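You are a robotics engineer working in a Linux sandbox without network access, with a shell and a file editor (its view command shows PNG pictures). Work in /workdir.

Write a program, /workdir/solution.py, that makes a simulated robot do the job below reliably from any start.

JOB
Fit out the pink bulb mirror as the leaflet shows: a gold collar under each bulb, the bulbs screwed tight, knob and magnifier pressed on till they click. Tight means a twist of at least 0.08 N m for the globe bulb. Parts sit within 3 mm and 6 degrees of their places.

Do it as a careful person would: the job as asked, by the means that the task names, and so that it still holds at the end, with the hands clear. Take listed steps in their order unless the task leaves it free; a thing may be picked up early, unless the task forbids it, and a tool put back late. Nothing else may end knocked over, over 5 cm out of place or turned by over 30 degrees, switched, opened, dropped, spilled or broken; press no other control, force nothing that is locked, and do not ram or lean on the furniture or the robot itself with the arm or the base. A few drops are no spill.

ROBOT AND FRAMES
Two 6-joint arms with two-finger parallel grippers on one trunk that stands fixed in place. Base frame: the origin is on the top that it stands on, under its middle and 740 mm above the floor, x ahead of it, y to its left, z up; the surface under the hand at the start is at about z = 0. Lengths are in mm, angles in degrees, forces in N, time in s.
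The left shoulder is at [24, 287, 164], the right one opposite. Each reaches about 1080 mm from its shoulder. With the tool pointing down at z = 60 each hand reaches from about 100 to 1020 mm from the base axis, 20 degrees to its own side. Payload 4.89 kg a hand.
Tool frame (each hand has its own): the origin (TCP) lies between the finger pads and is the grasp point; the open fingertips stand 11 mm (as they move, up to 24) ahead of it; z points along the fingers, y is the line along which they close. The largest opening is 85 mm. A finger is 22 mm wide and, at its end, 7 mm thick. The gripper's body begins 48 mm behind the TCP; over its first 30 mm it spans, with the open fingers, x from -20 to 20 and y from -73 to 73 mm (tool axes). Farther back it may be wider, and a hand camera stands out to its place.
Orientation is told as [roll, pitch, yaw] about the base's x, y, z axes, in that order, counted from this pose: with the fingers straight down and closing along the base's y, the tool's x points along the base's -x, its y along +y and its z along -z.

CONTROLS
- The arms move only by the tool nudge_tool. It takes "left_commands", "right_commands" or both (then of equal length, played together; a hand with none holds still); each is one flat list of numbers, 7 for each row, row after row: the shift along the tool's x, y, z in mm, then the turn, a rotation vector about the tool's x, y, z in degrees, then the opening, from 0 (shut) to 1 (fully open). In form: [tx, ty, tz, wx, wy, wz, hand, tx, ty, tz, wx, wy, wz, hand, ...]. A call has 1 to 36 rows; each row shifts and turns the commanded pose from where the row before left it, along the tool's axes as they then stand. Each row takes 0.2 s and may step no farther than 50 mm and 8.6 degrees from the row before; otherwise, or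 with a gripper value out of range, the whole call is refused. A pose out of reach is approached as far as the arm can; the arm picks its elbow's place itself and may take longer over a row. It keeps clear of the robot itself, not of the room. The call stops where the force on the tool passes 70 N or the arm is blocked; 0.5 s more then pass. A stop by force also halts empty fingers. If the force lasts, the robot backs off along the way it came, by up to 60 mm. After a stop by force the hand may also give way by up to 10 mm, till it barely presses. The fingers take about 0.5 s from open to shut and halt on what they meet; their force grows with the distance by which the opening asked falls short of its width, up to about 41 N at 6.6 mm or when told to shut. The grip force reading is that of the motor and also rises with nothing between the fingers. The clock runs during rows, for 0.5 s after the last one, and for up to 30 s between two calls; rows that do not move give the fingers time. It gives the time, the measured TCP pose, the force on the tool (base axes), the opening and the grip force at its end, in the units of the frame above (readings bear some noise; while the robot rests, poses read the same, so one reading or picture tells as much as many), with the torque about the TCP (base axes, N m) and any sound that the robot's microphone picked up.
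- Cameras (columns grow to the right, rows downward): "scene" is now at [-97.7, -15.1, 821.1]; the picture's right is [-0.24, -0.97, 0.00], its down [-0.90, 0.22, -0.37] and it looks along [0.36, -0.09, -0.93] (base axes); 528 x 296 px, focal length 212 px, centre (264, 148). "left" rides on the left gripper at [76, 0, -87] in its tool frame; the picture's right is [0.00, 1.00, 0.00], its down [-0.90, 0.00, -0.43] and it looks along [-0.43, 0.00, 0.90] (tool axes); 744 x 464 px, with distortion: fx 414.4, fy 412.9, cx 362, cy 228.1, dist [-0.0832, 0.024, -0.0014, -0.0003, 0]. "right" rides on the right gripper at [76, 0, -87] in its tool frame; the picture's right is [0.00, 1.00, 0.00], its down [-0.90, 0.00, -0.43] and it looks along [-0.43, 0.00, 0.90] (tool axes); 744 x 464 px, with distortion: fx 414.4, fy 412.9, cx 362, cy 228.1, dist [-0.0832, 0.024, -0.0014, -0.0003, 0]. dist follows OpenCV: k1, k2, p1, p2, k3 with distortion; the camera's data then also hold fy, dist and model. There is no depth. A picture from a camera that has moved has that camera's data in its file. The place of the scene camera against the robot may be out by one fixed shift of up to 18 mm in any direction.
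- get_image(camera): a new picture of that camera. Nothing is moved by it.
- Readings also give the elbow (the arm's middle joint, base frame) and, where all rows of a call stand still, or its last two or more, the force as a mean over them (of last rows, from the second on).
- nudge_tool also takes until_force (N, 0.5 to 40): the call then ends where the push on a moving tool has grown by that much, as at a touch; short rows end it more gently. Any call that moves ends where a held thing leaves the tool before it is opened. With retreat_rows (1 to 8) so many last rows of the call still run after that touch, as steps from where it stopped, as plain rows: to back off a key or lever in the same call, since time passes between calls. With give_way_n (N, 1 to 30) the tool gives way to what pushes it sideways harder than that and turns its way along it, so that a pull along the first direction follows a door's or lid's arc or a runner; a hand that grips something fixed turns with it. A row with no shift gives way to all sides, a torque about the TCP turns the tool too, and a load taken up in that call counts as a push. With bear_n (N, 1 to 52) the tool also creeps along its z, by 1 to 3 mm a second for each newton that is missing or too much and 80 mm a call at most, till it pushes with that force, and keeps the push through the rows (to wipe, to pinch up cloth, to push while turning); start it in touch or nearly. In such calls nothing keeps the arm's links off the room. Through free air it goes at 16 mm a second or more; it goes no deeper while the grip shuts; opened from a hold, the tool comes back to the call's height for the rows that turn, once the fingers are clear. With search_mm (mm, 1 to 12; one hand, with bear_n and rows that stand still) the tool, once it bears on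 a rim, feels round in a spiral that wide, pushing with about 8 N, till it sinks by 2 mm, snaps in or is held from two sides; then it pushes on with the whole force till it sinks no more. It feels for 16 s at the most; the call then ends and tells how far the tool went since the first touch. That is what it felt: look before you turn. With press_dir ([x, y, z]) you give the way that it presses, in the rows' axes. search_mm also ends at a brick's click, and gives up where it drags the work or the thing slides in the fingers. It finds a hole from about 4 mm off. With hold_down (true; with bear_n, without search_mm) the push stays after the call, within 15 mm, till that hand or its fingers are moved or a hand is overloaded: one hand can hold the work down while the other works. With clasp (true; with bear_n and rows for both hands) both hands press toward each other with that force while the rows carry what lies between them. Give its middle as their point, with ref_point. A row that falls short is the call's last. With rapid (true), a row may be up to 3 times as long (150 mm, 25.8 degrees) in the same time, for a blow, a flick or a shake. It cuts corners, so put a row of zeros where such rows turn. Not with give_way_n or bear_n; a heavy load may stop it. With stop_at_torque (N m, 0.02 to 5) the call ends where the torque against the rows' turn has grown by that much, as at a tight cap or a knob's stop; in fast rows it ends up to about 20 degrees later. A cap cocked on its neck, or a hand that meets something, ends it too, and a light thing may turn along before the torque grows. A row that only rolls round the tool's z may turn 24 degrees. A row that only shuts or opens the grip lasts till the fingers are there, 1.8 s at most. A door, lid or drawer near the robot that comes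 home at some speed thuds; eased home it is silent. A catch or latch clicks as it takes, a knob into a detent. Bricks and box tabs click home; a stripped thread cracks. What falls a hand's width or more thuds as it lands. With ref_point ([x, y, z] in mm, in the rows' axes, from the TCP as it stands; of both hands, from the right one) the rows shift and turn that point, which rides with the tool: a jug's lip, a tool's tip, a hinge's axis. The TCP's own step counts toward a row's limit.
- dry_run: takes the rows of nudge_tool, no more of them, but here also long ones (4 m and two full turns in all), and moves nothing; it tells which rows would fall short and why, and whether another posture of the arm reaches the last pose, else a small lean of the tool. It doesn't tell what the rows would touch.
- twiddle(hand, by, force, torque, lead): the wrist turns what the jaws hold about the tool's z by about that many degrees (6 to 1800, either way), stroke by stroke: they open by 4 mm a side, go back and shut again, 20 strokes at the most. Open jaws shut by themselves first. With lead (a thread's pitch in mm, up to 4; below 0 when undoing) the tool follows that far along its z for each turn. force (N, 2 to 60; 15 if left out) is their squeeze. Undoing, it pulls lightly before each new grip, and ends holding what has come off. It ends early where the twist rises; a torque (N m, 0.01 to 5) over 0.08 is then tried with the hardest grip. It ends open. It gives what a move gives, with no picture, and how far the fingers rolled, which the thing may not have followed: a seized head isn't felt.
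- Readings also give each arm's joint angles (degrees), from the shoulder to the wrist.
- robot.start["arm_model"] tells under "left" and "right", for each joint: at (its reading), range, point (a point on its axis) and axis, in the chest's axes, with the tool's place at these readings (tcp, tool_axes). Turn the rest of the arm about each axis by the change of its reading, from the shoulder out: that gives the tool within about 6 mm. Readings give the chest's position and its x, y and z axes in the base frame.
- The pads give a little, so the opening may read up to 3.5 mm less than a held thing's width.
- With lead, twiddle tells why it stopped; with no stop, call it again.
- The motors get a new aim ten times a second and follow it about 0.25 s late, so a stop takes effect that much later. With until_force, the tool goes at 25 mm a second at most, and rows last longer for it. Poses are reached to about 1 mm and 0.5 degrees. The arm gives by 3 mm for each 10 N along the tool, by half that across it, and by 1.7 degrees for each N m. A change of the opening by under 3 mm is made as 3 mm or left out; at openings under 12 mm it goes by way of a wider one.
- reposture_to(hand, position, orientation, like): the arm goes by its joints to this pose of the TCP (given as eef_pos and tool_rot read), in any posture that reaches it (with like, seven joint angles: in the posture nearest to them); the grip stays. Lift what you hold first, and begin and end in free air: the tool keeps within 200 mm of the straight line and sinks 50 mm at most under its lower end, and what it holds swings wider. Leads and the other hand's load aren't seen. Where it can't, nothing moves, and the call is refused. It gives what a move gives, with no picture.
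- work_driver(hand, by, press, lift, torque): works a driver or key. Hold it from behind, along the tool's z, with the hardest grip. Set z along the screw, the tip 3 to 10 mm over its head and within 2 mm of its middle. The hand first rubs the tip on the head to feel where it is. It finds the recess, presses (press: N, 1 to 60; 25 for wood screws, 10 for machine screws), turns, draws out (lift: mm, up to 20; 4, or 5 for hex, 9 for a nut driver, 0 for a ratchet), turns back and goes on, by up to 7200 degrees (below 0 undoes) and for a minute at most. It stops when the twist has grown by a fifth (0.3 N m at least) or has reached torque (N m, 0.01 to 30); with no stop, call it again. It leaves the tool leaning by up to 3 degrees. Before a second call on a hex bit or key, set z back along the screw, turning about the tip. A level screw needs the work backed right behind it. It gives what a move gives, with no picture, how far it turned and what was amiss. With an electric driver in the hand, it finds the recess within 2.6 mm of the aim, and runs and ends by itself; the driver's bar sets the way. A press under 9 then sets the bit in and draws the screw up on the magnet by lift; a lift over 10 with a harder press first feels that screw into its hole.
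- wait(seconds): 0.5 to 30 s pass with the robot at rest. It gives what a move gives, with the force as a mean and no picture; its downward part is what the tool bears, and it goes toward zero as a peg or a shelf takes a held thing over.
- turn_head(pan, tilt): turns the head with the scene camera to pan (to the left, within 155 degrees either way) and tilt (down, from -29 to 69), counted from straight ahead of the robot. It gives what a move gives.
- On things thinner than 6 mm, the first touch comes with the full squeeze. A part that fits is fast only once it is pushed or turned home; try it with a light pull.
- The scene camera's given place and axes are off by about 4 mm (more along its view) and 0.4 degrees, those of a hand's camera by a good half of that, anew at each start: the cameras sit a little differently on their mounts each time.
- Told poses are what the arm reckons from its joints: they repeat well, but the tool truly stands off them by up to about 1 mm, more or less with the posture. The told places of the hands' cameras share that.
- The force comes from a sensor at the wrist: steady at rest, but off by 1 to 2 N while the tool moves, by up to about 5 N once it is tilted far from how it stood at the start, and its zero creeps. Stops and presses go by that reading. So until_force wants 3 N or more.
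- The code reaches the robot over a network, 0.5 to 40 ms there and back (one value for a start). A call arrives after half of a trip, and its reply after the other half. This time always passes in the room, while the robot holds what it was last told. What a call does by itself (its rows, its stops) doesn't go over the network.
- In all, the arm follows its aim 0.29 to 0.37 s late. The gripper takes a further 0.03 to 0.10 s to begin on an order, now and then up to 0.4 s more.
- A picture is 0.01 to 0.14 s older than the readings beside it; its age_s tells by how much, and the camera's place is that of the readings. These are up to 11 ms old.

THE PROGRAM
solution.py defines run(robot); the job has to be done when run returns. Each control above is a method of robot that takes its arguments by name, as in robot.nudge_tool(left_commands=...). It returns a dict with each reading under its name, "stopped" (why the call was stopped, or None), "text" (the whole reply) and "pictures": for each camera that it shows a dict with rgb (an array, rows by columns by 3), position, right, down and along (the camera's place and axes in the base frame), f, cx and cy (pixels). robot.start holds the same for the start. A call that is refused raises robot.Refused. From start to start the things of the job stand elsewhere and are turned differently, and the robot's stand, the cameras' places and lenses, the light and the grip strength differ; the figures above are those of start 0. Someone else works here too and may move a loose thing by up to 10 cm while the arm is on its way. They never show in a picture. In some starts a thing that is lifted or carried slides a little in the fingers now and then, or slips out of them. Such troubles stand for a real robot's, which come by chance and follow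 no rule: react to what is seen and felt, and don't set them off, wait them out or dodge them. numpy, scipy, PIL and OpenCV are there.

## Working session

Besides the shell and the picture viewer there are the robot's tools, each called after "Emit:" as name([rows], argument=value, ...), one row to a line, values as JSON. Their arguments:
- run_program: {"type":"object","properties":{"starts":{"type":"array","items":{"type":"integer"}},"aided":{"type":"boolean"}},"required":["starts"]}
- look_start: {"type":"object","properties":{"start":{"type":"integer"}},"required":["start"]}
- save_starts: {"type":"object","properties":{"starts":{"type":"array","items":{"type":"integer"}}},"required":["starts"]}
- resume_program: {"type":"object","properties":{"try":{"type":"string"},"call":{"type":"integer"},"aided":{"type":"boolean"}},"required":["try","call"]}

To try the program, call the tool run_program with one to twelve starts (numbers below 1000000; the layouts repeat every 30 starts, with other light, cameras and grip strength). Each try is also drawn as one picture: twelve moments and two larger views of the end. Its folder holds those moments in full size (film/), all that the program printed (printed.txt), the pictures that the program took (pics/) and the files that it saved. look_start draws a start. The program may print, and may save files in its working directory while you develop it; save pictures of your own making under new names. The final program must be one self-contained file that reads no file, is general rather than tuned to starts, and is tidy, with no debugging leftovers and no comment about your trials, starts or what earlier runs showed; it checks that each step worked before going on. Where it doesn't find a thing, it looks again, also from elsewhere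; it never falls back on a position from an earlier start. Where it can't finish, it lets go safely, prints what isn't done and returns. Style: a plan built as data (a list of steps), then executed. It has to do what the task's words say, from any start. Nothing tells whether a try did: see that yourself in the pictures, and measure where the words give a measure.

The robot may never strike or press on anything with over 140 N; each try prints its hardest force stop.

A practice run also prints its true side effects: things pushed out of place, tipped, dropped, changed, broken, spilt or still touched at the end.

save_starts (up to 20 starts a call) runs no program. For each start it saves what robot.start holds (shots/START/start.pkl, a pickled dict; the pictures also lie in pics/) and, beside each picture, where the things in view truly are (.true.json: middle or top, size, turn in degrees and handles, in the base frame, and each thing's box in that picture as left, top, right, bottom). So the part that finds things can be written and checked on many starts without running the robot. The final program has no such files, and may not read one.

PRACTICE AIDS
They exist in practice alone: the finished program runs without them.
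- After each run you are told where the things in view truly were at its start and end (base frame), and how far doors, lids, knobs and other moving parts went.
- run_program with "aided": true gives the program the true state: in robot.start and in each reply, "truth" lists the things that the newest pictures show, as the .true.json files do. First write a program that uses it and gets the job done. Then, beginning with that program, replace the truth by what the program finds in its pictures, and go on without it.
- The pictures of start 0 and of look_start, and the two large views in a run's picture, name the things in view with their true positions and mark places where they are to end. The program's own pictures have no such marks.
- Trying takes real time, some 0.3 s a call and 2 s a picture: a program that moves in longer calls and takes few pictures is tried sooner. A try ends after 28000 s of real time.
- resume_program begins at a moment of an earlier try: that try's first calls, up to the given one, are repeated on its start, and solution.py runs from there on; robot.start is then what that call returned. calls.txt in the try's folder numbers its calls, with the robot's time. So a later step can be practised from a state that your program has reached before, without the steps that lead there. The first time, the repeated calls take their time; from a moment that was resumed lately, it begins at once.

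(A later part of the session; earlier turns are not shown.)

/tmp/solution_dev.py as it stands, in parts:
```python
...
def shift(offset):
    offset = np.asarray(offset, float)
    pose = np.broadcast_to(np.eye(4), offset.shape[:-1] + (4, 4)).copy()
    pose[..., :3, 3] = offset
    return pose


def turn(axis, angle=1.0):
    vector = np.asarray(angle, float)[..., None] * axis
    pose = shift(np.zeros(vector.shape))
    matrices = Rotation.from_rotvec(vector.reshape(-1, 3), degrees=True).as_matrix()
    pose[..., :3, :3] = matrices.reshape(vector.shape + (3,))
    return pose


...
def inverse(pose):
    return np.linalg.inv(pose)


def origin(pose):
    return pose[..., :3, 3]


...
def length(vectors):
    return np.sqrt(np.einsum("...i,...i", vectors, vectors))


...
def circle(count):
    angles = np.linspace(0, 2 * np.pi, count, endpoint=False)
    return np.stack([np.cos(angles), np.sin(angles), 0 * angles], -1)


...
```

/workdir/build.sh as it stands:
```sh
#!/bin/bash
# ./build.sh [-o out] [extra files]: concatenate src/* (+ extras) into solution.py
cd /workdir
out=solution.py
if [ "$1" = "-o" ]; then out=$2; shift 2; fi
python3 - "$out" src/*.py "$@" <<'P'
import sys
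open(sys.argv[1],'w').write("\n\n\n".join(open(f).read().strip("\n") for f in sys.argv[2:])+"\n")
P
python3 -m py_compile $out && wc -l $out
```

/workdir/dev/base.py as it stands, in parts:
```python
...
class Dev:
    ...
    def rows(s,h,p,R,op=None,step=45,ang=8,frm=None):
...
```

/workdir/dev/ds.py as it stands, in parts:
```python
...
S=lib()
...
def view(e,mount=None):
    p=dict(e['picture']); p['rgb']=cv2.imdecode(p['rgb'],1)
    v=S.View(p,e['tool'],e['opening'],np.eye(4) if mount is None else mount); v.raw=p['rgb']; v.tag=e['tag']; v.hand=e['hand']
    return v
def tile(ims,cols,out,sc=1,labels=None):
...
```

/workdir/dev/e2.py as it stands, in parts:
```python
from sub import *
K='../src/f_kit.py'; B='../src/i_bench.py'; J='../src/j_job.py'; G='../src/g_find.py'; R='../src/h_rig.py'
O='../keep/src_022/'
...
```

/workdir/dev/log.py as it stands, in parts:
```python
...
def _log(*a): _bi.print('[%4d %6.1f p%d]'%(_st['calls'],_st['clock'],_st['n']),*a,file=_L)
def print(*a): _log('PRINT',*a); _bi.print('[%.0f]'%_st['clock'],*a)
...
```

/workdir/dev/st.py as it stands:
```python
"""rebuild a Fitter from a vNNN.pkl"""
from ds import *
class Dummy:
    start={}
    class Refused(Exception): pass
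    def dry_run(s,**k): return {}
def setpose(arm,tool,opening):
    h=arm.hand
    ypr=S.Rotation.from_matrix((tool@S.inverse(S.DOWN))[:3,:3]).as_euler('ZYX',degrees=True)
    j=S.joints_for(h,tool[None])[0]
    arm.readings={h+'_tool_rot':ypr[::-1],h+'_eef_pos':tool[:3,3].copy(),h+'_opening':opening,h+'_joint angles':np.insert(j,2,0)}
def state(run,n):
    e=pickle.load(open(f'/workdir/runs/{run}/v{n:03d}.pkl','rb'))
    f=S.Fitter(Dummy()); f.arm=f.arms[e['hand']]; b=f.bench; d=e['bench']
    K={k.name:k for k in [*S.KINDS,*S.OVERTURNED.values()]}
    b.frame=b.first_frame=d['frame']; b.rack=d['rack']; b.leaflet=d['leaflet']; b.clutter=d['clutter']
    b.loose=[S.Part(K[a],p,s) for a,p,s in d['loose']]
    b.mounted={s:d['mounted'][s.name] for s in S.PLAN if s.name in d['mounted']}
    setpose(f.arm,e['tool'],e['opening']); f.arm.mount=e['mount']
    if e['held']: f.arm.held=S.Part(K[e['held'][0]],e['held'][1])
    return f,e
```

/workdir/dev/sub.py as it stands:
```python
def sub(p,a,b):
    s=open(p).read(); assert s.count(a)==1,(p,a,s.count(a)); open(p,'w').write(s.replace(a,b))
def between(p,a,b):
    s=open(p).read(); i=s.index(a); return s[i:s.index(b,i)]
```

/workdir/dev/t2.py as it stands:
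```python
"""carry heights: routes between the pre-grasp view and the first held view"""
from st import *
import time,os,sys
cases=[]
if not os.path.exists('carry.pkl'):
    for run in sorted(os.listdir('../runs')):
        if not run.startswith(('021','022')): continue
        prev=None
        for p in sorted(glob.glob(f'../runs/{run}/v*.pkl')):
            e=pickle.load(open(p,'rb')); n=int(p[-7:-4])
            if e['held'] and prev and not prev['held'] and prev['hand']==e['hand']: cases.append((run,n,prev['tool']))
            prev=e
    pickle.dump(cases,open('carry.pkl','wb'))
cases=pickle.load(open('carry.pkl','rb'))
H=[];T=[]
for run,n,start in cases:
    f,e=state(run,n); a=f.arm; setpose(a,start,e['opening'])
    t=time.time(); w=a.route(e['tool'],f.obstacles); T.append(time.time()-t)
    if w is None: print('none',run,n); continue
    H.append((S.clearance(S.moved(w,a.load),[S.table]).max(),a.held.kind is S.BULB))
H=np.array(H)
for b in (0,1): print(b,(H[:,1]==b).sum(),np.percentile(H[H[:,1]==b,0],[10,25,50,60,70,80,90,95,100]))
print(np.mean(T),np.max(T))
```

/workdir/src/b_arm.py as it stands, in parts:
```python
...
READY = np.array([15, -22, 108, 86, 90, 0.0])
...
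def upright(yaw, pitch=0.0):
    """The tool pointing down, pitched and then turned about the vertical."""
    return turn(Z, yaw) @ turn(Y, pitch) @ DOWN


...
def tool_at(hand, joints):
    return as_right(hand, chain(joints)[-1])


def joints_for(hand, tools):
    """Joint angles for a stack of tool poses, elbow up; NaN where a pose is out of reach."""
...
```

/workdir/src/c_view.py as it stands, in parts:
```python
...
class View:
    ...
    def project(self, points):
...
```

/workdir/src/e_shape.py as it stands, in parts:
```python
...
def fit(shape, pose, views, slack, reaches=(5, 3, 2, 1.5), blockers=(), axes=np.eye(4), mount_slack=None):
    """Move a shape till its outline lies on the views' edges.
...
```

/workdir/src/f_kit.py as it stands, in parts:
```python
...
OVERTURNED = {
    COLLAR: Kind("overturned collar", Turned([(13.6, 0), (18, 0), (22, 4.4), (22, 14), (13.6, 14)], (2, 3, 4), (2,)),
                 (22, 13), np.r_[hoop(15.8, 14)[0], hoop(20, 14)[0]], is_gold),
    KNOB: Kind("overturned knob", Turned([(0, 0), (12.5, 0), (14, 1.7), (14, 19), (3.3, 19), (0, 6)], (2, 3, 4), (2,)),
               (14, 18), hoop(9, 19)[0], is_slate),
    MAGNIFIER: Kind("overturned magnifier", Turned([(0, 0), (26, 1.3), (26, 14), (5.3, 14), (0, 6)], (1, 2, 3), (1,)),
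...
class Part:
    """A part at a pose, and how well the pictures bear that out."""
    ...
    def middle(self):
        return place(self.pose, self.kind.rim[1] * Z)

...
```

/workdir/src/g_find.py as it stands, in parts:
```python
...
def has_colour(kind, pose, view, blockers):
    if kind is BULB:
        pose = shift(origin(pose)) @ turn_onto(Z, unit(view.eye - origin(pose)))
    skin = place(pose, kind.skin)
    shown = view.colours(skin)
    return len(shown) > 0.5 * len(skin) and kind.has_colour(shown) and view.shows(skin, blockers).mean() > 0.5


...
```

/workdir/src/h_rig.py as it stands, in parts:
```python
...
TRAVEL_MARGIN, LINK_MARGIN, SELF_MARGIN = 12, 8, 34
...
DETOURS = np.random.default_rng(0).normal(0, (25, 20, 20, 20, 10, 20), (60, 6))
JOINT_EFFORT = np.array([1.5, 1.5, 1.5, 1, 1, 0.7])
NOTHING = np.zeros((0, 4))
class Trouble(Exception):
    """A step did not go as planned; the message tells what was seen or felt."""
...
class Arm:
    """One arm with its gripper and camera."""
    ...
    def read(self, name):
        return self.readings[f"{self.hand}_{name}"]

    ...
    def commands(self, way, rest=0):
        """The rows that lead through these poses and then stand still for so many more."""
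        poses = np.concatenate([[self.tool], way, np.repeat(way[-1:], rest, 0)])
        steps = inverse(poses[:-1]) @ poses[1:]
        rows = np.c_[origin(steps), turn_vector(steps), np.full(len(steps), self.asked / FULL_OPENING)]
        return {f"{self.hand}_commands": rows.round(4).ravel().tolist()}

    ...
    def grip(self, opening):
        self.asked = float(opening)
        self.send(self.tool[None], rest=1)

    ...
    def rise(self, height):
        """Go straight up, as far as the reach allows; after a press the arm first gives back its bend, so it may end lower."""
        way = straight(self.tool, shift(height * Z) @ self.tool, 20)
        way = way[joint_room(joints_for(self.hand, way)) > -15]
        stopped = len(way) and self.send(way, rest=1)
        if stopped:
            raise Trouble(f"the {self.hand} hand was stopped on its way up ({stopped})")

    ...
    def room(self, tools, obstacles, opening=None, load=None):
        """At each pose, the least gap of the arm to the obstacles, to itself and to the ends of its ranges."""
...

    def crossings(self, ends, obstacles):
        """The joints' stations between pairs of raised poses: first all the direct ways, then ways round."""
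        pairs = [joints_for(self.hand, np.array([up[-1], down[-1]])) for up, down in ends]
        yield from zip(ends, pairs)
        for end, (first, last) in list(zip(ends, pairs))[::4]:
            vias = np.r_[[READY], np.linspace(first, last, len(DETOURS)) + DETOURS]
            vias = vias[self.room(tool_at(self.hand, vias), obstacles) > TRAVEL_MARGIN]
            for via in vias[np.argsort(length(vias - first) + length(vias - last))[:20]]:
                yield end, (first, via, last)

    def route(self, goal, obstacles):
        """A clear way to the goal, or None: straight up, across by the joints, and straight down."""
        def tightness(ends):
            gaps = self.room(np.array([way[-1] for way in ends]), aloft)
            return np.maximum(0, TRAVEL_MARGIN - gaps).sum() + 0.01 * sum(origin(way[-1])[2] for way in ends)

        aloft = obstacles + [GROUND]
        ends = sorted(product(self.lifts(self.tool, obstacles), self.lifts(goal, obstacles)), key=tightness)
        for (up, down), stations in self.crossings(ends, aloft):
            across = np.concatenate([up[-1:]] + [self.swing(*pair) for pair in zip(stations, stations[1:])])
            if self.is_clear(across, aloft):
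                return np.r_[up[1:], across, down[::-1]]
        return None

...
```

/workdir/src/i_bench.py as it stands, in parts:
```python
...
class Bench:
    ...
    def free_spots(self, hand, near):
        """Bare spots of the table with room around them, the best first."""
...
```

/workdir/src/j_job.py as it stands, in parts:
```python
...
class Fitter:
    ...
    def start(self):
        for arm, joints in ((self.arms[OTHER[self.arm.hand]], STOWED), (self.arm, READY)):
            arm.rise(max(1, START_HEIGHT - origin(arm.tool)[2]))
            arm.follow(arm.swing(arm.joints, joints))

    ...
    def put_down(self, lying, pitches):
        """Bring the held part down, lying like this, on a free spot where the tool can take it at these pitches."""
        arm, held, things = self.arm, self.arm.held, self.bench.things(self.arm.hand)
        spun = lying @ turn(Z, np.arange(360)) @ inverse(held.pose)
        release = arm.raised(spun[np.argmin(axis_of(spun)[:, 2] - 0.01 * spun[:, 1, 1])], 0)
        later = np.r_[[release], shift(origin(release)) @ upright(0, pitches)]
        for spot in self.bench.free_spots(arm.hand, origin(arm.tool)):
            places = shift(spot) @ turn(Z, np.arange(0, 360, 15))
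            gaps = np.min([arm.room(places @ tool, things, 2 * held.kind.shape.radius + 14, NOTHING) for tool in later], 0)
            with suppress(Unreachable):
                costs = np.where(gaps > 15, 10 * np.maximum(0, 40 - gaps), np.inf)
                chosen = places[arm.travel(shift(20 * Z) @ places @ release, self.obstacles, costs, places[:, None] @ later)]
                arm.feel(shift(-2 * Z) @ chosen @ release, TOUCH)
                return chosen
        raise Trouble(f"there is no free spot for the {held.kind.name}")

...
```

```bash
cd /workdir; for r in 58 59 60 61; do echo == $r; cut -c1-330 runs/024_start$r/log.txt | grep -E "FLIP|turn_over|-> inspect|-> survey|PRINT|held|unreach|-> confirm" | grep -v "confirm.*tilt 0/0" ; done | cut -c1-330
```

```text
== 58
[  49   86.5 p15]  -> inspect collar@[507. 337.   8.]/0.87 err [0.6 0.2 0.1] tilt 0/0 cpu 0.6
[  57   99.1 p16] turn_over overturned collar
[  78  139.3 p17] FLIPVIEW overturned collar 17 [470. 300.   0.]
[  81  143.6 p18] FLIPVIEW overturned collar 18 [470. 300.   0.]
[  84  147.9 p19] FLIPVIEW overturned collar 19 [470. 300.   0.]
[  87  152.3 p20] FLIPVIEW overturned collar 20 [470. 300.   0.]
[  93  159.9 p22]  -> inspect knob@[501.  57.  17.]/0.73  cpu 0.9
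[ 101  172.3 p23] turn_over overturned knob
[ 122  212.4 p24] FLIPVIEW overturned knob 24 [200. 165.   0.]
[ 125  216.7 p25] FLIPVIEW overturned knob 25 [200. 165.   0.]
[ 128  221.0 p26] FLIPVIEW overturned knob 26 [200. 165.   0.]
[ 131  225.3 p27] FLIPVIEW overturned knob 27 [200. 165.   0.]
[ 137  232.9 p29]  -> inspect magnifier@[460. 129.  12.]/0.96  cpu 0.7
[ 145  244.8 p30] turn_over overturned magnifier
[ 166  287.3 p31] FLIPVIEW overturned magnifier 31 [275. 165.   0.]
[ 169  291.6 p32] FLIPVIEW overturned magnifier 32 [275. 165.   0.]
[ 172  298.2 p33] FLIPVIEW overturned magnifier 33 [275. 165.   0.]
[ 175  302.5 p34] FLIPVIEW overturned magnifier 34 [275. 165.   0.]
[ 197  332.5 p41]  -> survey  (overturned collar@[473. 303.  13.]/0.92 bulb@[ 128. -139.   21.]/0.89 bulb@[ 635. -360.   24.]/0.88 collar@[330. 242.   8.]/0.86 overturned magnifier@[277. 166.  13.]/0.86 collar@[572. 183.   8.]/0.86 collar@[341. 148.   8.]/0.86 collar@[452. 206.   8.]/0.85 bulb@[  23. -178.   21.]/0.83 bulb@[ 375
[ 197  332.5 p41] FLIPPED
[ 203  351.3 p43]  -> inspect overturned collar@[473. 302.  13.]/0.76  cpu 1.2
[ 211  364.0 p44] turn_over collar
[ 235  408.2 p46]  -> inspect collar@[472. 301.   8.]/0.88 err [1.1 1.1 0. ] tilt 0/0 cpu 1.0
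[ 248  426.6 p48]    held [-0.2 -0.3 24.2] moved [-0.2 -0.1  0.1] 0.7 deg s 0.89 err [2.1 1.4 0.4] tilt 0/0
[ 263  448.2 p51]  -> inspect collar@[451. 205.   8.]/0.90 err [2.2 0.4 0.1] tilt 0/0 cpu 1.1
[ 274  465.5 p53]    held [-1.   0.5 24.3] moved [-1.   0.5  0.4] 0.6 deg s 0.87 err [2.6 0.8 0.2] tilt 1/0
[ 289  489.0 p56]  -> inspect collar@[571. 182.   8.]/0.90 err [ 2.1 -0.1  0.1] tilt 0/0 cpu 1.2
[ 302  509.7 p58]    held [-0.3  1.2 24.7] moved [-0.5  1.3  0.2] 0.1 deg s 0.74 err [ 1.  -0.5 -0.4] tilt 0/0
[ 318  536.5 p61]  -> inspect collar@[340. 147.   8.]/0.87 err [1.8 0.5 0.1] tilt 0/0 cpu 1.6
[ 330  555.4 p63]    held [-0.3  0.5 23.4] moved [-0.3  0.3 -0. ] 0.4 deg s 0.83 err [1.7 0.2 1. ] tilt 0/0
[ 345  579.5 p66]  -> inspect collar@[329. 242.   8.]/0.83 err [ 1.  1. -0.] tilt 0/0 cpu 1.0
[ 356  595.4 p68]    held [-0.8 -1.2 23.3] moved [-1.  -1.3 -0.4] 0.1 deg s 0.79 err [ 1.2  1.  -0.2] tilt 0/0
[ 371  616.5 p71]  -> inspect overturned knob@[203. 165.  18.]/0.71 err [ 2.5  0.3 -0.4] tilt 0/180 cpu 1.2
[ 380  630.2 p72] turn_over knob
[ 404  673.9 p74]  -> inspect knob@[396. 180.  17.]/0.77 err [ 1.3  0.5 -0.1] tilt 0/0 cpu 1.2
[ 415  690.0 p76]    held [-1.4 -1.  25.4] moved [-1.2 -1.6 -0. ] 0.3 deg s 0.79 err [1.6 0.8 0.2] tilt 0/1
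[ 440  729.6 p80]  -> inspect overturned magnifier@[277. 166.  13.]/0.95 err [ 1.9  0.7 -0.4] tilt 0/180 cpu 1.5
[ 448  743.1 p81] turn_over magnifier
[ 472  786.9 p83]  -> inspect magnifier@[382. 181.  12.]/0.94 err [1.7 0.6 0.2] tilt 0/0 cpu 1.0
[ 483  802.6 p85]    held [-1.7 -1.1 22.5] moved [-1.1 -1.1 -0.3] 0.2 deg s 0.92 err [1.4 1.2 0.1] tilt 0/0
[ 503  833.7 p87] PRINT The mirror is fitted out.
== 59
[  49   84.0 p15]  -> inspect collar@[356. 150.   8.]/0.88 err [-0.9 -0.4  0.1] tilt 0/0 cpu 1.1
[  53   88.6 p16] PRINT pick: the collar isn't seen where it was
[  62   99.5 p18]  -> inspect collar@[384. 243.   8.]/0.86 err [-1.5  0.2  0.1] tilt 0/0 cpu 0.6
[  72  113.2 p19] turn_over overturned collar
[  93  154.5 p20] FLIPVIEW overturned collar 20 [380. 240.   0.]
[  96  158.7 p21] FLIPVIEW overturned collar 21 [380. 240.   0.]
[  99  165.2 p22] FLIPVIEW overturned collar 22 [380. 240.   0.]
[ 102  169.2 p23] FLIPVIEW overturned collar 23 [380. 240.   0.]
[ 108  176.6 p25]  -> inspect knob@[135. 142.  17.]/0.78  cpu 0.6
[ 117  190.0 p26] turn_over overturned knob
[ 138  230.0 p27] FLIPVIEW overturned knob 27 [125. 150.   0.]
[ 141  234.2 p28] FLIPVIEW overturned knob 28 [125. 150.   0.]
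[ 144  238.5 p29] FLIPVIEW overturned knob 29 [125. 150.   0.]
[ 147  242.5 p30] FLIPVIEW overturned knob 30 [125. 150.   0.]
[ 153  251.4 p32]  -> inspect magnifier@[572. 222.  12.]/0.95  cpu 0.7
[ 161  263.2 p33] turn_over overturned magnifier
[ 182  306.8 p34] FLIPVIEW overturned magnifier 34 [470. 315.   0.]
[ 185  311.1 p35] FLIPVIEW overturned magnifier 35 [470. 315.   0.]
[ 188  315.5 p36] FLIPVIEW overturned magnifier 36 [470. 315.   0.]
[ 191  319.9 p37] FLIPVIEW overturned magnifier 37 [470. 315.   0.]
[ 213  349.5 p44]  -> survey  (overturned magnifier@[469. 317.  13.]/0.92 bulb@[ 416. -444.   21.]/0.92 bulb@[  71. -235.   21.]/0.91 overturned collar@[380. 240.  13.]/0.88 collar@[296. 253.   8.]/0.88 bulb@[ 270. -257.   21.]/0.86 collar@[472. 243.   8.]/0.86 bulb@[ 409. -249.   21.]/0.85 collar@[276. 145.   8.]/0.84 collar@[1
[ 213  349.5 p44] FLIPPED
[ 219  369.5 p46]  -> inspect overturned collar@[380. 240.  13.]/0.75  cpu 1.3
[ 227  382.8 p47] turn_over collar
[ 252  433.4 p49]  -> inspect collar@[380. 210.   8.]/0.85 err [-1.3 -0.2  0.1] tilt 0/0 cpu 1.2
[ 265  452.1 p51]    held [-1.2  0.2 24.8] moved [-1.1  0.1  0.3] 0.0 deg s 0.75 err [-1.4 -1.1 -0.3] tilt 0/0
[ 281  475.5 p54]  -> inspect collar@[472. 242.   8.]/0.89 err [-1.4 -0.   0. ] tilt 0/0 cpu 1.1
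[ 292  492.1 p56]    held [-1.3 -0.6 24.2] moved [-1.5 -0.1 -0.4] 0.1 deg s 0.75 err [-1.1 -0.8 -0.2] tilt 0/0
[ 307  515.4 p59]  -> inspect collar@[296. 252.   8.]/0.85 err [-1.4  0.2  0.1] tilt 0/0 cpu 1.1
[ 318  530.9 p61]    held [-1.2 -0.7 25. ] moved [-1.2 -0.   0.5] 0.2 deg s 0.75 err [-1.3 -0.8 -0.5] tilt 0/0
[ 333  552.2 p64]  -> inspect collar@[276. 145.   8.]/0.85 err [-1.3 -0.4  0.1] tilt 0/0 cpu 1.4
[ 344  569.2 p66]    held [-0.1 -0.8 24.1] moved [ 0.1 -1.  -0. ] 0.5 deg s 0.86 err [-0.9 -1.1 -0.3] tilt 0/0
[ 383  636.1 p75]  -> inspect collar@[105. 252.   8.]/0.87 err [ 0.6 -2.3 -0. ] tilt 0/0 cpu 1.0
[ 395  653.2 p77]    held [ 0.4  0.4 25.1] moved [0.2 0.7 0.3] 0.1 deg s 0.87 err [ 0.4 -1.4 -0.6] tilt 0/0
[ 410  674.5 p80]  -> inspect overturned knob@[126. 147.  18.]/0.70 err [ 0.8 -2.3 -0.3] tilt 0/180 cpu 1.2
[ 419  688.2 p81] turn_over knob
[ 443  736.9 p83]  -> inspect knob@[154. 179.  17.]/0.80 err [-0.1 -2.2 -0.3] tilt 0/0 cpu 1.0
[ 455  754.3 p85]    held [ 0.2 -0.9 26.1] moved [ 0.1 -0.7  0.2] 0.2 deg s 0.80 err [-0.6 -1.7  0.2] tilt 0/0
[ 484  806.8 p89]  -> inspect overturned magnifier@[468. 316.  13.]/0.95 err [-1.5 -0.4 -0.2] tilt 0/180 cpu 1.0
[ 492  819.0 p90] turn_over magnifier
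[ 516  862.4 p92]  -> inspect magnifier@[439. 256.  12.]/0.97 err [-0.6 -0.5  0. ] tilt 0/0 cpu 1.3
[ 527  879.1 p94]    held [ 0.  -0.3 23.3] moved [-0.6 -0.2  0.2] 0.6 deg s 0.94 err [ 0.1 -0.2 -0.5] tilt 0/0
[ 546  908.3 p96] PRINT The mirror is fitted out.
== 60
[  49   87.1 p15]  -> inspect collar@[496. 219.   8.]/0.89 err [-0.6 -1.1 -0.1] tilt 0/0 cpu 0.8
[  57   99.3 p16] turn_over overturned collar
[  78  137.8 p17] FLIPVIEW overturned collar 17 [395. 330.   0.]
[  81  141.9 p18] FLIPVIEW overturned collar 18 [395. 330.   0.]
[  84  146.1 p19] FLIPVIEW overturned collar 19 [395. 330.   0.]
[  87  149.8 p20] FLIPVIEW overturned collar 20 [395. 330.   0.]
[  93  156.4 p22]  -> inspect knob@[329. 265.  17.]/0.80  cpu 0.7
[ 101  167.8 p23] turn_over overturned knob
[ 122  208.8 p24] FLIPVIEW overturned knob 24 [455. 405.   0.]
[ 125  213.0 p25] FLIPVIEW overturned knob 25 [455. 405.   0.]
[ 128  217.2 p26] FLIPVIEW overturned knob 26 [455. 405.   0.]
[ 131  221.2 p27] FLIPVIEW overturned knob 27 [455. 405.   0.]
[ 137  228.3 p29]  -> inspect magnifier@[399. 225.  12.]/0.95  cpu 0.7
[ 145  240.3 p30] turn_over overturned magnifier
[ 166  279.1 p31] FLIPVIEW overturned magnifier 31 [380. 225.   0.]
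[ 169  283.3 p32] FLIPVIEW overturned magnifier 32 [380. 225.   0.]
[ 172  287.5 p33] FLIPVIEW overturned magnifier 33 [380. 225.   0.]
[ 175  291.7 p34] FLIPVIEW overturned magnifier 34 [380. 225.   0.]
[ 196  316.8 p41]  -> survey  (bulb@[ 282. -325.   22.]/0.87 overturned collar@[396. 330.  13.]/0.87 overturned magnifier@[379. 224.  13.]/0.86 bulb@[ 316. -416.   22.]/0.83 bulb@[ 309. -221.   22.]/0.82 collar@[242. 187.   8.]/0.80 bulb@[ 211. -417.   22.]/0.79 collar@[246. 294.   8.]/0.79 bulb@[  70. -190.   22.]/0.78 collar@[
[ 196  316.8 p41] FLIPPED
[ 202  337.1 p43]  -> inspect overturned collar@[396. 330.  13.]/0.77  cpu 1.1
[ 211  350.0 p44] turn_over collar
[ 235  393.7 p46]  -> inspect collar@[395. 331.   8.]/0.86 err [-0.1 -0.4  0. ] tilt 0/0 cpu 1.2
[ 246  410.3 p48]    held [-0.  -0.6 23.7] moved [-0.3 -0.9  0.3] 0.6 deg s 0.91 err [-0.5 -1.  -0. ] tilt 1/0
[ 261  431.5 p51]  -> inspect collar@[243. 187.   8.]/0.86 err [-0.5 -0.3  0. ] tilt 0/0 cpu 1.6
[ 272  447.6 p53]    held [-0.6 -0.8 24.3] moved [-0.4 -1.   0.3] 0.4 deg s 0.81 err [ 0.2 -0.7 -0.5] tilt 0/0
[ 287  470.3 p56]  -> inspect collar@[247. 294.   8.]/0.82 err [-0.4 -1.  -0. ] tilt 0/0 cpu 1.2
[ 298  485.2 p58]    held [ 1.1  0.3 24.9] moved [ 0.2 -0.3  0.2] 0.0 deg s 0.72 err [-0.2 -0.6 -0.1] tilt 0/0
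[ 313  506.6 p61]  -> inspect collar@[ 87. 146.   8.]/0.86 err [ 0.1 -0.7 -0. ] tilt 0/0 cpu 1.0
[ 326  524.2 p63]    held [ 0.1 -0.7 24.6] moved [-0.1 -0.8  0.1] 0.9 deg s 0.87 err [-0.2 -0.7 -0.4] tilt 1/0
[ 363  589.3 p72]  -> inspect collar@[134. 314.   8.]/0.82 err [0.6 0.2 0.1] tilt 0/0 cpu 1.0
[ 369  593.8 p73] PRINT collar 5: the collar isn't seen where it was
[ 378  603.9 p75]  -> inspect  GONE cpu 1.2
[ 384  611.5 p77]  -> inspect collar@[ 57. 269.   8.]/0.81 err [1.4 0.2 0.1] tilt 0/0 cpu 1.1
[ 396  627.3 p79]    held [-0.3 -0.4 29.4] moved [-0.6 -1.4 -0.3] 0.2 deg s 0.81 err [1.2 0.1 0.4] tilt 0/0
[ 415  666.8 p82]  -> inspect overturned knob@[456. 405.  18.]/0.68 err [-0.1 -0.9 -0.3] tilt 0/180 cpu 1.1
[ 423  678.7 p83] turn_over knob
[ 447  721.2 p85]  -> inspect knob@[395. 329.  17.]/0.80 err [-0.4 -0.7 -0.3] tilt 0/0 cpu 1.5
[ 458  737.9 p87]    held [-0.7 -0.7 26.3] moved [-0.7 -0.7  0.3] 0.4 deg s 0.83 err [-0.8 -1.1 -0.4] tilt 0/0
[ 481  771.2 p91]  -> inspect overturned magnifier@[379. 224.  13.]/0.96 err [-0.5 -1.  -0.2] tilt 0/180 cpu 1.0
[ 489  783.4 p92] turn_over magnifier
[ 513  828.2 p94]  -> inspect magnifier@[366. 224.  12.]/0.97 err [-0.2 -0.5  0.2] tilt 0/0 cpu 1.4
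[ 524  844.0 p96]    held [ 0.2 -0.  22.6] moved [0.4 0.5 0.2] 0.0 deg s 0.90 err [-0.8 -0.1  0.2] tilt 0/0
[ 545  879.3 p98] PRINT The mirror is fitted out.
== 61
[  50   88.4 p15]  -> inspect collar@[353. 198.   8.]/0.82 err [-0.3 -1.2 -0.1] tilt 0/0 cpu 0.7
[  58  100.9 p16] turn_over overturned collar
[  80  147.6 p17] FLIPVIEW overturned collar 17 [455. 390.   0.]
[  83  151.8 p18] FLIPVIEW overturned collar 18 [455. 390.   0.]
[  86  156.0 p19] FLIPVIEW overturned collar 19 [455. 390.   0.]
[  89  160.3 p20] FLIPVIEW overturned collar 20 [455. 390.   0.]
[  95  167.7 p22]  -> inspect knob@[443. 177.  17.]/0.73 err [ 0.7 -1.5 -0.3] tilt 0/0 cpu 0.6
[ 103  179.5 p23] turn_over overturned knob
[ 124  219.3 p24] FLIPVIEW overturned knob 24 [410. 225.   0.]
[ 127  223.6 p25] FLIPVIEW overturned knob 25 [410. 225.   0.]
[ 130  227.8 p26] FLIPVIEW overturned knob 26 [410. 225.   0.]
[ 133  232.1 p27] FLIPVIEW overturned knob 27 [410. 225.   0.]
[ 139  239.1 p29]  -> inspect magnifier@[497. 304.  12.]/0.95 err [ 0.5 -0.6  0.1] tilt 0/0 cpu 0.7
[ 149  253.1 p30] turn_over overturned magnifier
[ 170  292.8 p31] FLIPVIEW overturned magnifier 31 [425. 315.   0.]
[ 173  297.1 p32] FLIPVIEW overturned magnifier 32 [425. 315.   0.]
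[ 176  303.5 p33] FLIPVIEW overturned magnifier 33 [425. 315.   0.]
[ 179  307.9 p34] FLIPVIEW overturned magnifier 34 [425. 315.   0.]
[ 201  337.9 p41]  -> survey  (overturned magnifier@[425. 315.  13.]/0.85 bulb@[124. -81.  23.]/0.85 bulb@[ 264. -220.   22.]/0.82 overturned collar@[455. 391.  13.]/0.82 bulb@[ 115. -253.   22.]/0.81 bulb@[ 370. -379.   22.]/0.81 bulb@[ 259. -406.   22.]/0.78 collar@[277. 244.   8.]/0.78 collar@[168. 207.   8.]/0.72 overturned 
[ 201  337.9 p41] FLIPPED
[ 207  359.0 p43]  -> inspect overturned collar@[455. 391.  13.]/0.83 err [ 0.8 -1.4 -0.1] tilt 0/180 cpu 1.3
[ 215  372.0 p44] turn_over collar
[ 215  372.0 p44] PRINT collar 1: there is no free spot for the overturned collar
[ 216  376.0 p44] turn_over collar
[ 216  376.0 p44] PRINT collar 1: there is no free spot for the overturned collar
[ 217  379.1 p44] turn_over collar
[ 217  379.1 p44] PRINT collar 1: there is no free spot for the overturned collar
[ 218  382.1 p44] PRINT collar 1: given up
[ 226  397.1 p44] PRINT Not done: collar 1, collar 2, collar 3, collar 4, collar 5, knob, magnifier
```

```bash
cd /workdir/dev; cat > t4.py <<'E'
from st import *
f,e=state('024_start61',44); a=f.arm; b=f.bench
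p=[p for p in b.loose if p.kind.name=='overturned collar'][0]; b.loose.remove(p)
tool=S.shift(-40*S.Z)@a.tool; a.held=S.Part(p.kind,S.inverse(tool)@p.pose); setpose(a,a.tool,43)
print([(p.kind.name,p.middle.round()) for p in b.loose],len(b.clutter))
things=b.things(a.hand)
spots=b.free_spots(a.hand,S.origin(a.tool)); print(len(spots))
for s in spots:
    places=S.shift(s)@S.turn(S.Z,np.arange(0,360,15))
    g=np.array([a.room(places@S.shift(25*S.Z)@S.upright(0,p),things,58,S.NOTHING) for p in(52,7,-38)])
    i=g.min(0).argmax(); print(s,g[:,i],i*15)
E
OMP_NUM_THREADS=1 python3 t4.py | head -70
```

```text
[('overturned magnifier', array([425., 315.,  13.])), ('bulb', array([124., -81.,  23.])), ('bulb', array([ 264., -220.,   22.])), ('bulb', array([ 115., -253.,   22.])), ('bulb', array([ 370., -379.,   22.])), ('bulb', array([ 259., -406.,   22.])), ('collar', array([277., 244.,   8.])), ('collar', array([168., 207.,   8.])), ('overturned knob', array([410., 225.,  18.])), ('collar', array([ 39., 235.,   8.])), ('collar', array([349., 301.,   8.]))] 234
48
[200. 300.   0.] [ -1.97 -56.24 -33.5 ] 30
[470. 390.   0.] [-10.52   0.19  21.15] 135
[170. 300.   0.] [-21.13 -64.56 -62.47] 225
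[440. 405.   0.] [6.46 3.04 4.06] 315
[230. 315.   0.] [-30.18 -34.65 -28.02] 60
[545. 285.   0.] [-20.17  13.7  -13.69] 240
[545. 315.   0.] [  8.76  41.55 -24.56] 225
[125. 285.   0.] [-22.86 -61.94 -75.4 ] 210
[ 545. -315.    0.] [-44.01 -25.97  28.13] 30
[ 575. -315.    0.] [  -inf -30.63   1.85] 0
[ 530. -345.    0.] [ -2.47  14.86 -24.64] 210
[ 560. -345.    0.] [ -inf  -inf 25.31] 0
[545. 255.   0.] [-22.82   4.81 -39.76] 60
[ 590. -345.    0.] [ -inf  -inf 16.22] 0
[260. 330.   0.] [ 23.09 -10.05 -20.87] 45
[ 500. -375.    0.] [  -inf   -inf -17.17] 0
[575. 255.   0.] [-48.25 -10.36 -42.88] 60
[ 530. -375.    0.] [-inf -inf  0.4] 0
[ 560. -375.    0.] [ -inf  -inf 29.41] 0
[350. 195.   0.] [ 6.41 13.93  7.79] 15
[ 590. -375.    0.] [ -inf  -inf 14.27] 0
[ 485. -405.    0.] [-inf -inf -6.4] 0
[ 515. -405.    0.] [ -inf  -inf -1.65] 0
[ 545. -405.    0.] [ -inf  -inf 18.06] 0
[ 575. -405.    0.] [-inf -inf 3.41] 0
[200. 330.   0.] [-18.15 -64.09 -59.69] 240
[350. 225.   0.] [14.33 15.42 17.77] 195
[170. 330.   0.] [-16.98 -57.96 -84.21] 240
[140. 315.   0.] [-18.68 -78.2    -inf] 0
[200. 270.   0.] [-24.56 -31.38 -22.97] 45
[ 470. -375.    0.] [-41.6   18.12 -64.17] 210
[245. 180.   0.] [ 3.33  5.55 -0.54] 30
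[ 515. -315.    0.] [  8.12  29.02 -65.53] 210
[ 500. -345.    0.] [  0.9   22.94 -67.16] 210
[125. 150.   0.] [8.05 7.76 3.5 ] 180
[ 515. -285.    0.] [ -3.74   8.87 -54.11] 195
[ 545. -285.    0.] [ 14.21   4.82 -70.04] 210
[ 575. -285.    0.] [ 14.28 -12.84 -76.56] 210
[ 455. -405.    0.] [ -inf  -inf 10.51] 0
[125. 105.   0.] [13.89 14.16 -4.54] 165
[125.  75.   0.] [-7.65 -4.72 -1.26] 165
[125.  45.   0.] [ -5.26 -12.91 -12.47] 315
[125.  15.   0.] [-21.47 -22.39  -1.26] 240
[ 125. -165.    0.] [-5.26 14.73  7.64] 15
[ 440. -360.    0.] [ -0.51  19.81 -40.05] 210
[ 470. -345.    0.] [-21.03   7.46 -46.18] 195
[ 170. -360.    0.] [-13.69   0.01 -32.81] 345
[ 185. -405.    0.] [-64.45 -18.38 -25.25] 165
```

```bash
cd /workdir/dev; cat > t5.py <<'E'
from st import *
from v1 import draw
import re
ims=[];lab=[]
for r in(58,59,60,61):
    run=f'024_start{r}'
    L=open(f'../runs/{run}/log.txt').read()
    prev=None
    for m in re.finditer(r'p(\d+)\]  -> inspect ((?:overturned )?(collar|knob|magnifier))@\[([^\]]*)\]',L):
        n=int(m[1]); xy=np.array(m[4].split(),float)
        vs=[view(e,e['mount']) for e in (state(run,k)[1] for k in(n-1,n))]
        K={k.name:k for k in S.KINDS}[m[3]]
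        res=[]
        for k in(K,S.OVERTURNED[K]):
            q=S.fit(k.shape,S.shift([*xy[:2],0]),vs,(4,4,.3,0,0,0)); res.append((q.support,[int(S.has_colour(k,q.pose,v,[])) for v in vs]))
        print(r,n,m[2],'up %.2f %s over %.2f %s'%(*res[0],*res[1]))
        if m[2].startswith('over') or (m[3]!='collar' and n<40) or n<16:
            c=vs[1].project(np.array([*xy[:2],10])).astype(int); ims.append(cv2.getRectSubPix(vs[1].raw,(130,130),tuple(map(float,c)))); lab.append(m[2][:14])
tile(ims,6,'../view/a.png',2,lab)
E
OMP_NUM_THREADS=1 python3 t5.py
```

```text
58 15 collar up 0.87 [1, 1] over 0.51 [1, 1]
58 22 knob up 0.73 [1, 1] over 0.61 [1, 1]
58 29 magnifier up 0.96 [1, 1] over 0.84 [1, 1]
58 43 overturned collar up 0.39 [1, 1] over 0.76 [1, 1]
58 46 collar up 0.88 [1, 1] over 0.54 [1, 1]
58 51 collar up 0.90 [1, 1] over 0.49 [1, 1]
58 56 collar up 0.90 [1, 1] over 0.50 [1, 1]
58 61 collar up 0.87 [1, 1] over 0.49 [1, 1]
58 66 collar up 0.83 [1, 1] over 0.51 [1, 1]
58 71 overturned knob up 0.60 [0, 0] over 0.72 [1, 1]
58 74 knob up 0.77 [1, 1] over 0.71 [1, 1]
58 80 overturned magnifier up 0.89 [1, 1] over 0.95 [1, 1]
58 83 magnifier up 0.94 [1, 1] over 0.90 [1, 0]
59 15 collar up 0.88 [1, 1] over 0.50 [1, 1]
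59 18 collar up 0.86 [1, 1] over 0.49 [1, 1]
59 25 knob up 0.78 [1, 1] over 0.70 [1, 1]
59 32 magnifier up 0.95 [1, 1] over 0.88 [0, 1]
59 46 overturned collar up 0.33 [0, 1] over 0.75 [0, 1]
59 49 collar up 0.85 [1, 1] over 0.51 [1, 1]
59 54 collar up 0.89 [1, 1] over 0.54 [1, 1]
59 59 collar up 0.85 [1, 1] over 0.52 [1, 1]
59 64 collar up 0.85 [1, 1] over 0.49 [1, 1]
59 75 collar up 0.87 [1, 1] over 0.51 [1, 1]
59 80 overturned knob up 0.58 [0, 0] over 0.70 [1, 1]
59 83 knob up 0.80 [1, 1] over 0.66 [1, 1]
59 89 overturned magnifier up 0.86 [1, 1] over 0.95 [1, 1]
59 92 magnifier up 0.97 [1, 1] over 0.91 [0, 1]
60 15 collar up 0.89 [1, 1] over 0.44 [1, 1]
60 22 knob up 0.80 [1, 1] over 0.73 [1, 1]
60 29 magnifier up 0.95 [1, 1] over 0.84 [1, 0]
60 43 overturned collar up 0.41 [1, 1] over 0.78 [1, 1]
60 46 collar up 0.86 [1, 1] over 0.53 [1, 1]
60 51 collar up 0.86 [1, 1] over 0.49 [1, 1]
60 56 collar up 0.82 [1, 1] over 0.51 [1, 1]
60 61 collar up 0.86 [1, 1] over 0.48 [1, 1]
60 72 collar up 0.82 [1, 1] over 0.47 [1, 1]
60 77 collar up 0.81 [1, 1] over 0.46 [1, 1]
60 82 overturned knob up 0.55 [0, 0] over 0.69 [1, 1]
60 85 knob up 0.80 [1, 1] over 0.75 [1, 1]
60 91 overturned magnifier up 0.88 [1, 1] over 0.96 [1, 1]
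60 94 magnifier up 0.97 [1, 1] over 0.92 [1, 0]
61 15 collar up 0.82 [1, 1] over 0.46 [1, 1]
61 22 knob up 0.74 [1, 1] over 0.69 [1, 1]
61 29 magnifier up 0.96 [1, 1] over 0.89 [0, 1]
61 43 overturned collar up 0.38 [1, 1] over 0.83 [1, 1]
```

View /workdir/view/a.png

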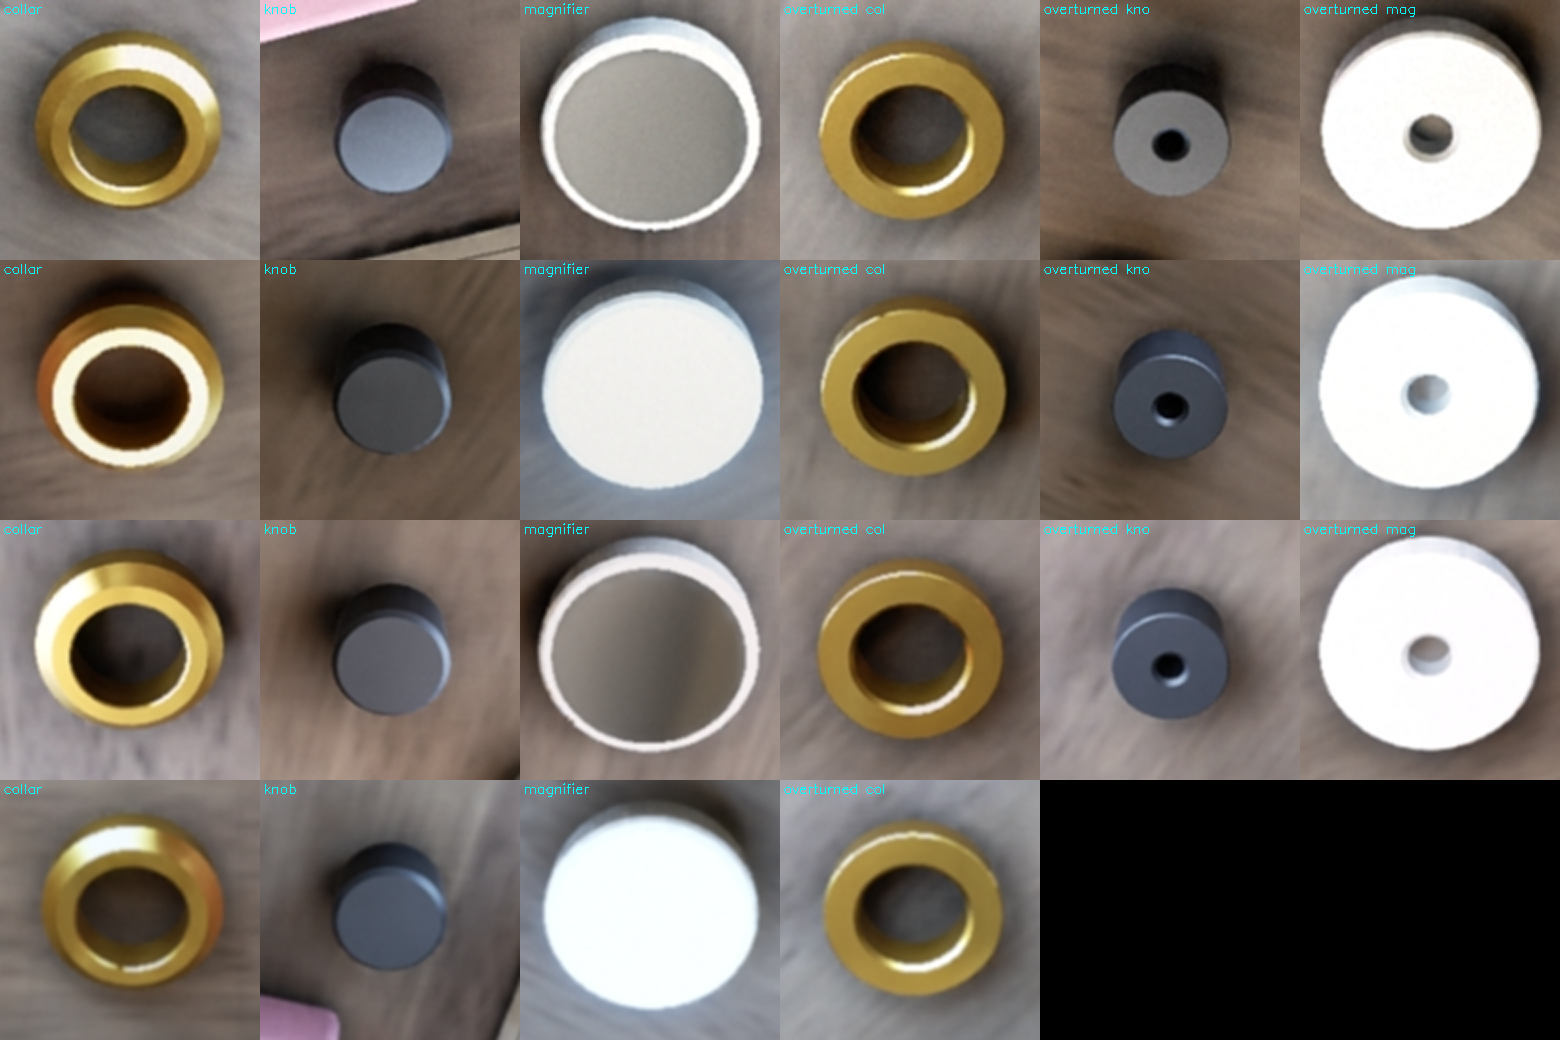

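```bash
cd /workdir/dev; cat > e3.py <<'E'
from sub import *
J='../src/j_job.py'; R='../src/h_rig.py'
sub(J,"        for spot in self.bench.free_spots(arm.hand, origin(arm.tool)):\n","        for least_gap, spot in product((15, 5), self.bench.free_spots(arm.hand, origin(arm.tool))):\n")
sub(J,"np.where(gaps > 15, 10 * np.maximum(0, 40 - gaps), np.inf)","np.where(gaps > least_gap, 10 * np.maximum(0, 40 - gaps), np.inf)")
sub(R,between(R,"    def crossings(self","    def route("),'''    def crossings(self, ends, obstacles):
        """The joints' stations between pairs of raised poses: direct ways, sidesteps that keep a load low, and ways round."""
        def roomy(vias, count):
            vias = vias[self.room(tool_at(self.hand, vias), obstacles) > TRAVEL_MARGIN]
            return [(first, via, last) for via in vias[np.argsort(length(vias - first) + length(vias - last))[:count]]]

        pairs = [(end, joints_for(self.hand, np.array([way[-1] for way in end]))) for end in ends]
        for end, (first, last) in pairs:
            yield end, (first, last)
            if self.held:
                midway = tool_at(self.hand, (first + last) / 2)
                vias = joints_for(self.hand, shift(SIDESTEPS) @ midway)
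                yield from product([end], roomy(vias[np.isfinite(vias[:, 0])], 4))
        for end, (first, last) in pairs[::4]:
            yield from product([end], roomy(np.r_[[READY], np.linspace(first, last, len(DETOURS)) + DETOURS], 20))

''')
sub(R,"JOINT_EFFORT =","SIDESTEPS = np.r_[60 * circle(6), 130 * circle(8)] + 20 * Z\nJOINT_EFFORT =")
E
python3 e3.py; OMP_NUM_THREADS=1 python3 t2.py
```

```text
0 166 [ 82.76  84.36  88.6   91.16  96.24 104.79 118.74 135.86 300.  ]
1 110 [ 70.    75.63 125.   125.   125.   125.   125.   174.43 200.  ]
0.2572113344634789 0.9006133079528809
```

```bash
cd /workdir/dev; cat > e4.py <<'E'
from sub import *
R='../src/h_rig.py'
sub(R,between(R,"    def crossings(self","    def route("),'''    def ways_round(self, first, vias, last, obstacles):
        """The joints' stations by way of each via that has room, the shortest first."""
        vias = vias[np.isfinite(vias[:, 0])]
        vias = vias[self.room(tool_at(self.hand, vias), obstacles) > TRAVEL_MARGIN] if len(vias) else vias
        return [(first, via, last) for via in vias[np.argsort(length(vias - first) + length(vias - last))]]

    def crossings(self, ends, obstacles):
        """The joints' stations between pairs of raised poses: direct, with sidesteps that keep a load low, and far round."""
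        pairs = [(end, *joints_for(self.hand, np.array([way[-1] for way in end]))) for end in ends]
        for end, first, last in pairs:
            yield end, (first, last)
            if self.held:
                vias = joints_for(self.hand, shift(SIDESTEPS) @ tool_at(self.hand, (first + last) / 2))
                yield from product([end], self.ways_round(first, vias, last, obstacles)[:4])
        for end, first, last in pairs[::4]:
            vias = np.r_[[READY], np.linspace(first, last, len(DETOURS)) + DETOURS]
            yield from product([end], self.ways_round(first, vias, last, obstacles)[:20])

''')
E
python3 e4.py; cat > drop.py <<'E'
_fo=Arm.follow; _dr=dict(n=0,rng=None)
def _follow(self,way,**o):
    if _dr['rng'] is None: _dr['rng']=np.random.default_rng(int(abs(self.robot.start['left_eef_pos'][1]*10)))
    g=_dr['rng']
    if self.held and not o and len(way)>6 and _dr['n']<4 and g.random()<0.27:
        _dr['n']+=1
        k=int(g.integers(3,min(len(way),30)))
        c=self.commands(way[:k+1]); key=list(c)[0]; rows=np.array(c[key]).reshape(-1,7); rows[-3:,6]=min(1,(self.opening+14)/85)
        self.readings=self.robot.nudge_tool(**{key:rows.ravel().tolist()})
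        _log('SIMDROP',self.held.kind.name,origin(self.tool@self.held.pose))
        self.rise(30); self.grip(0)
        raise Trouble('simulated slip')
    return _fo(self,way,**o)
Arm.follow=_follow
E
cd ..; ./build.sh dev/log.py dev/drop.py
```

```text
1880 solution.py
```

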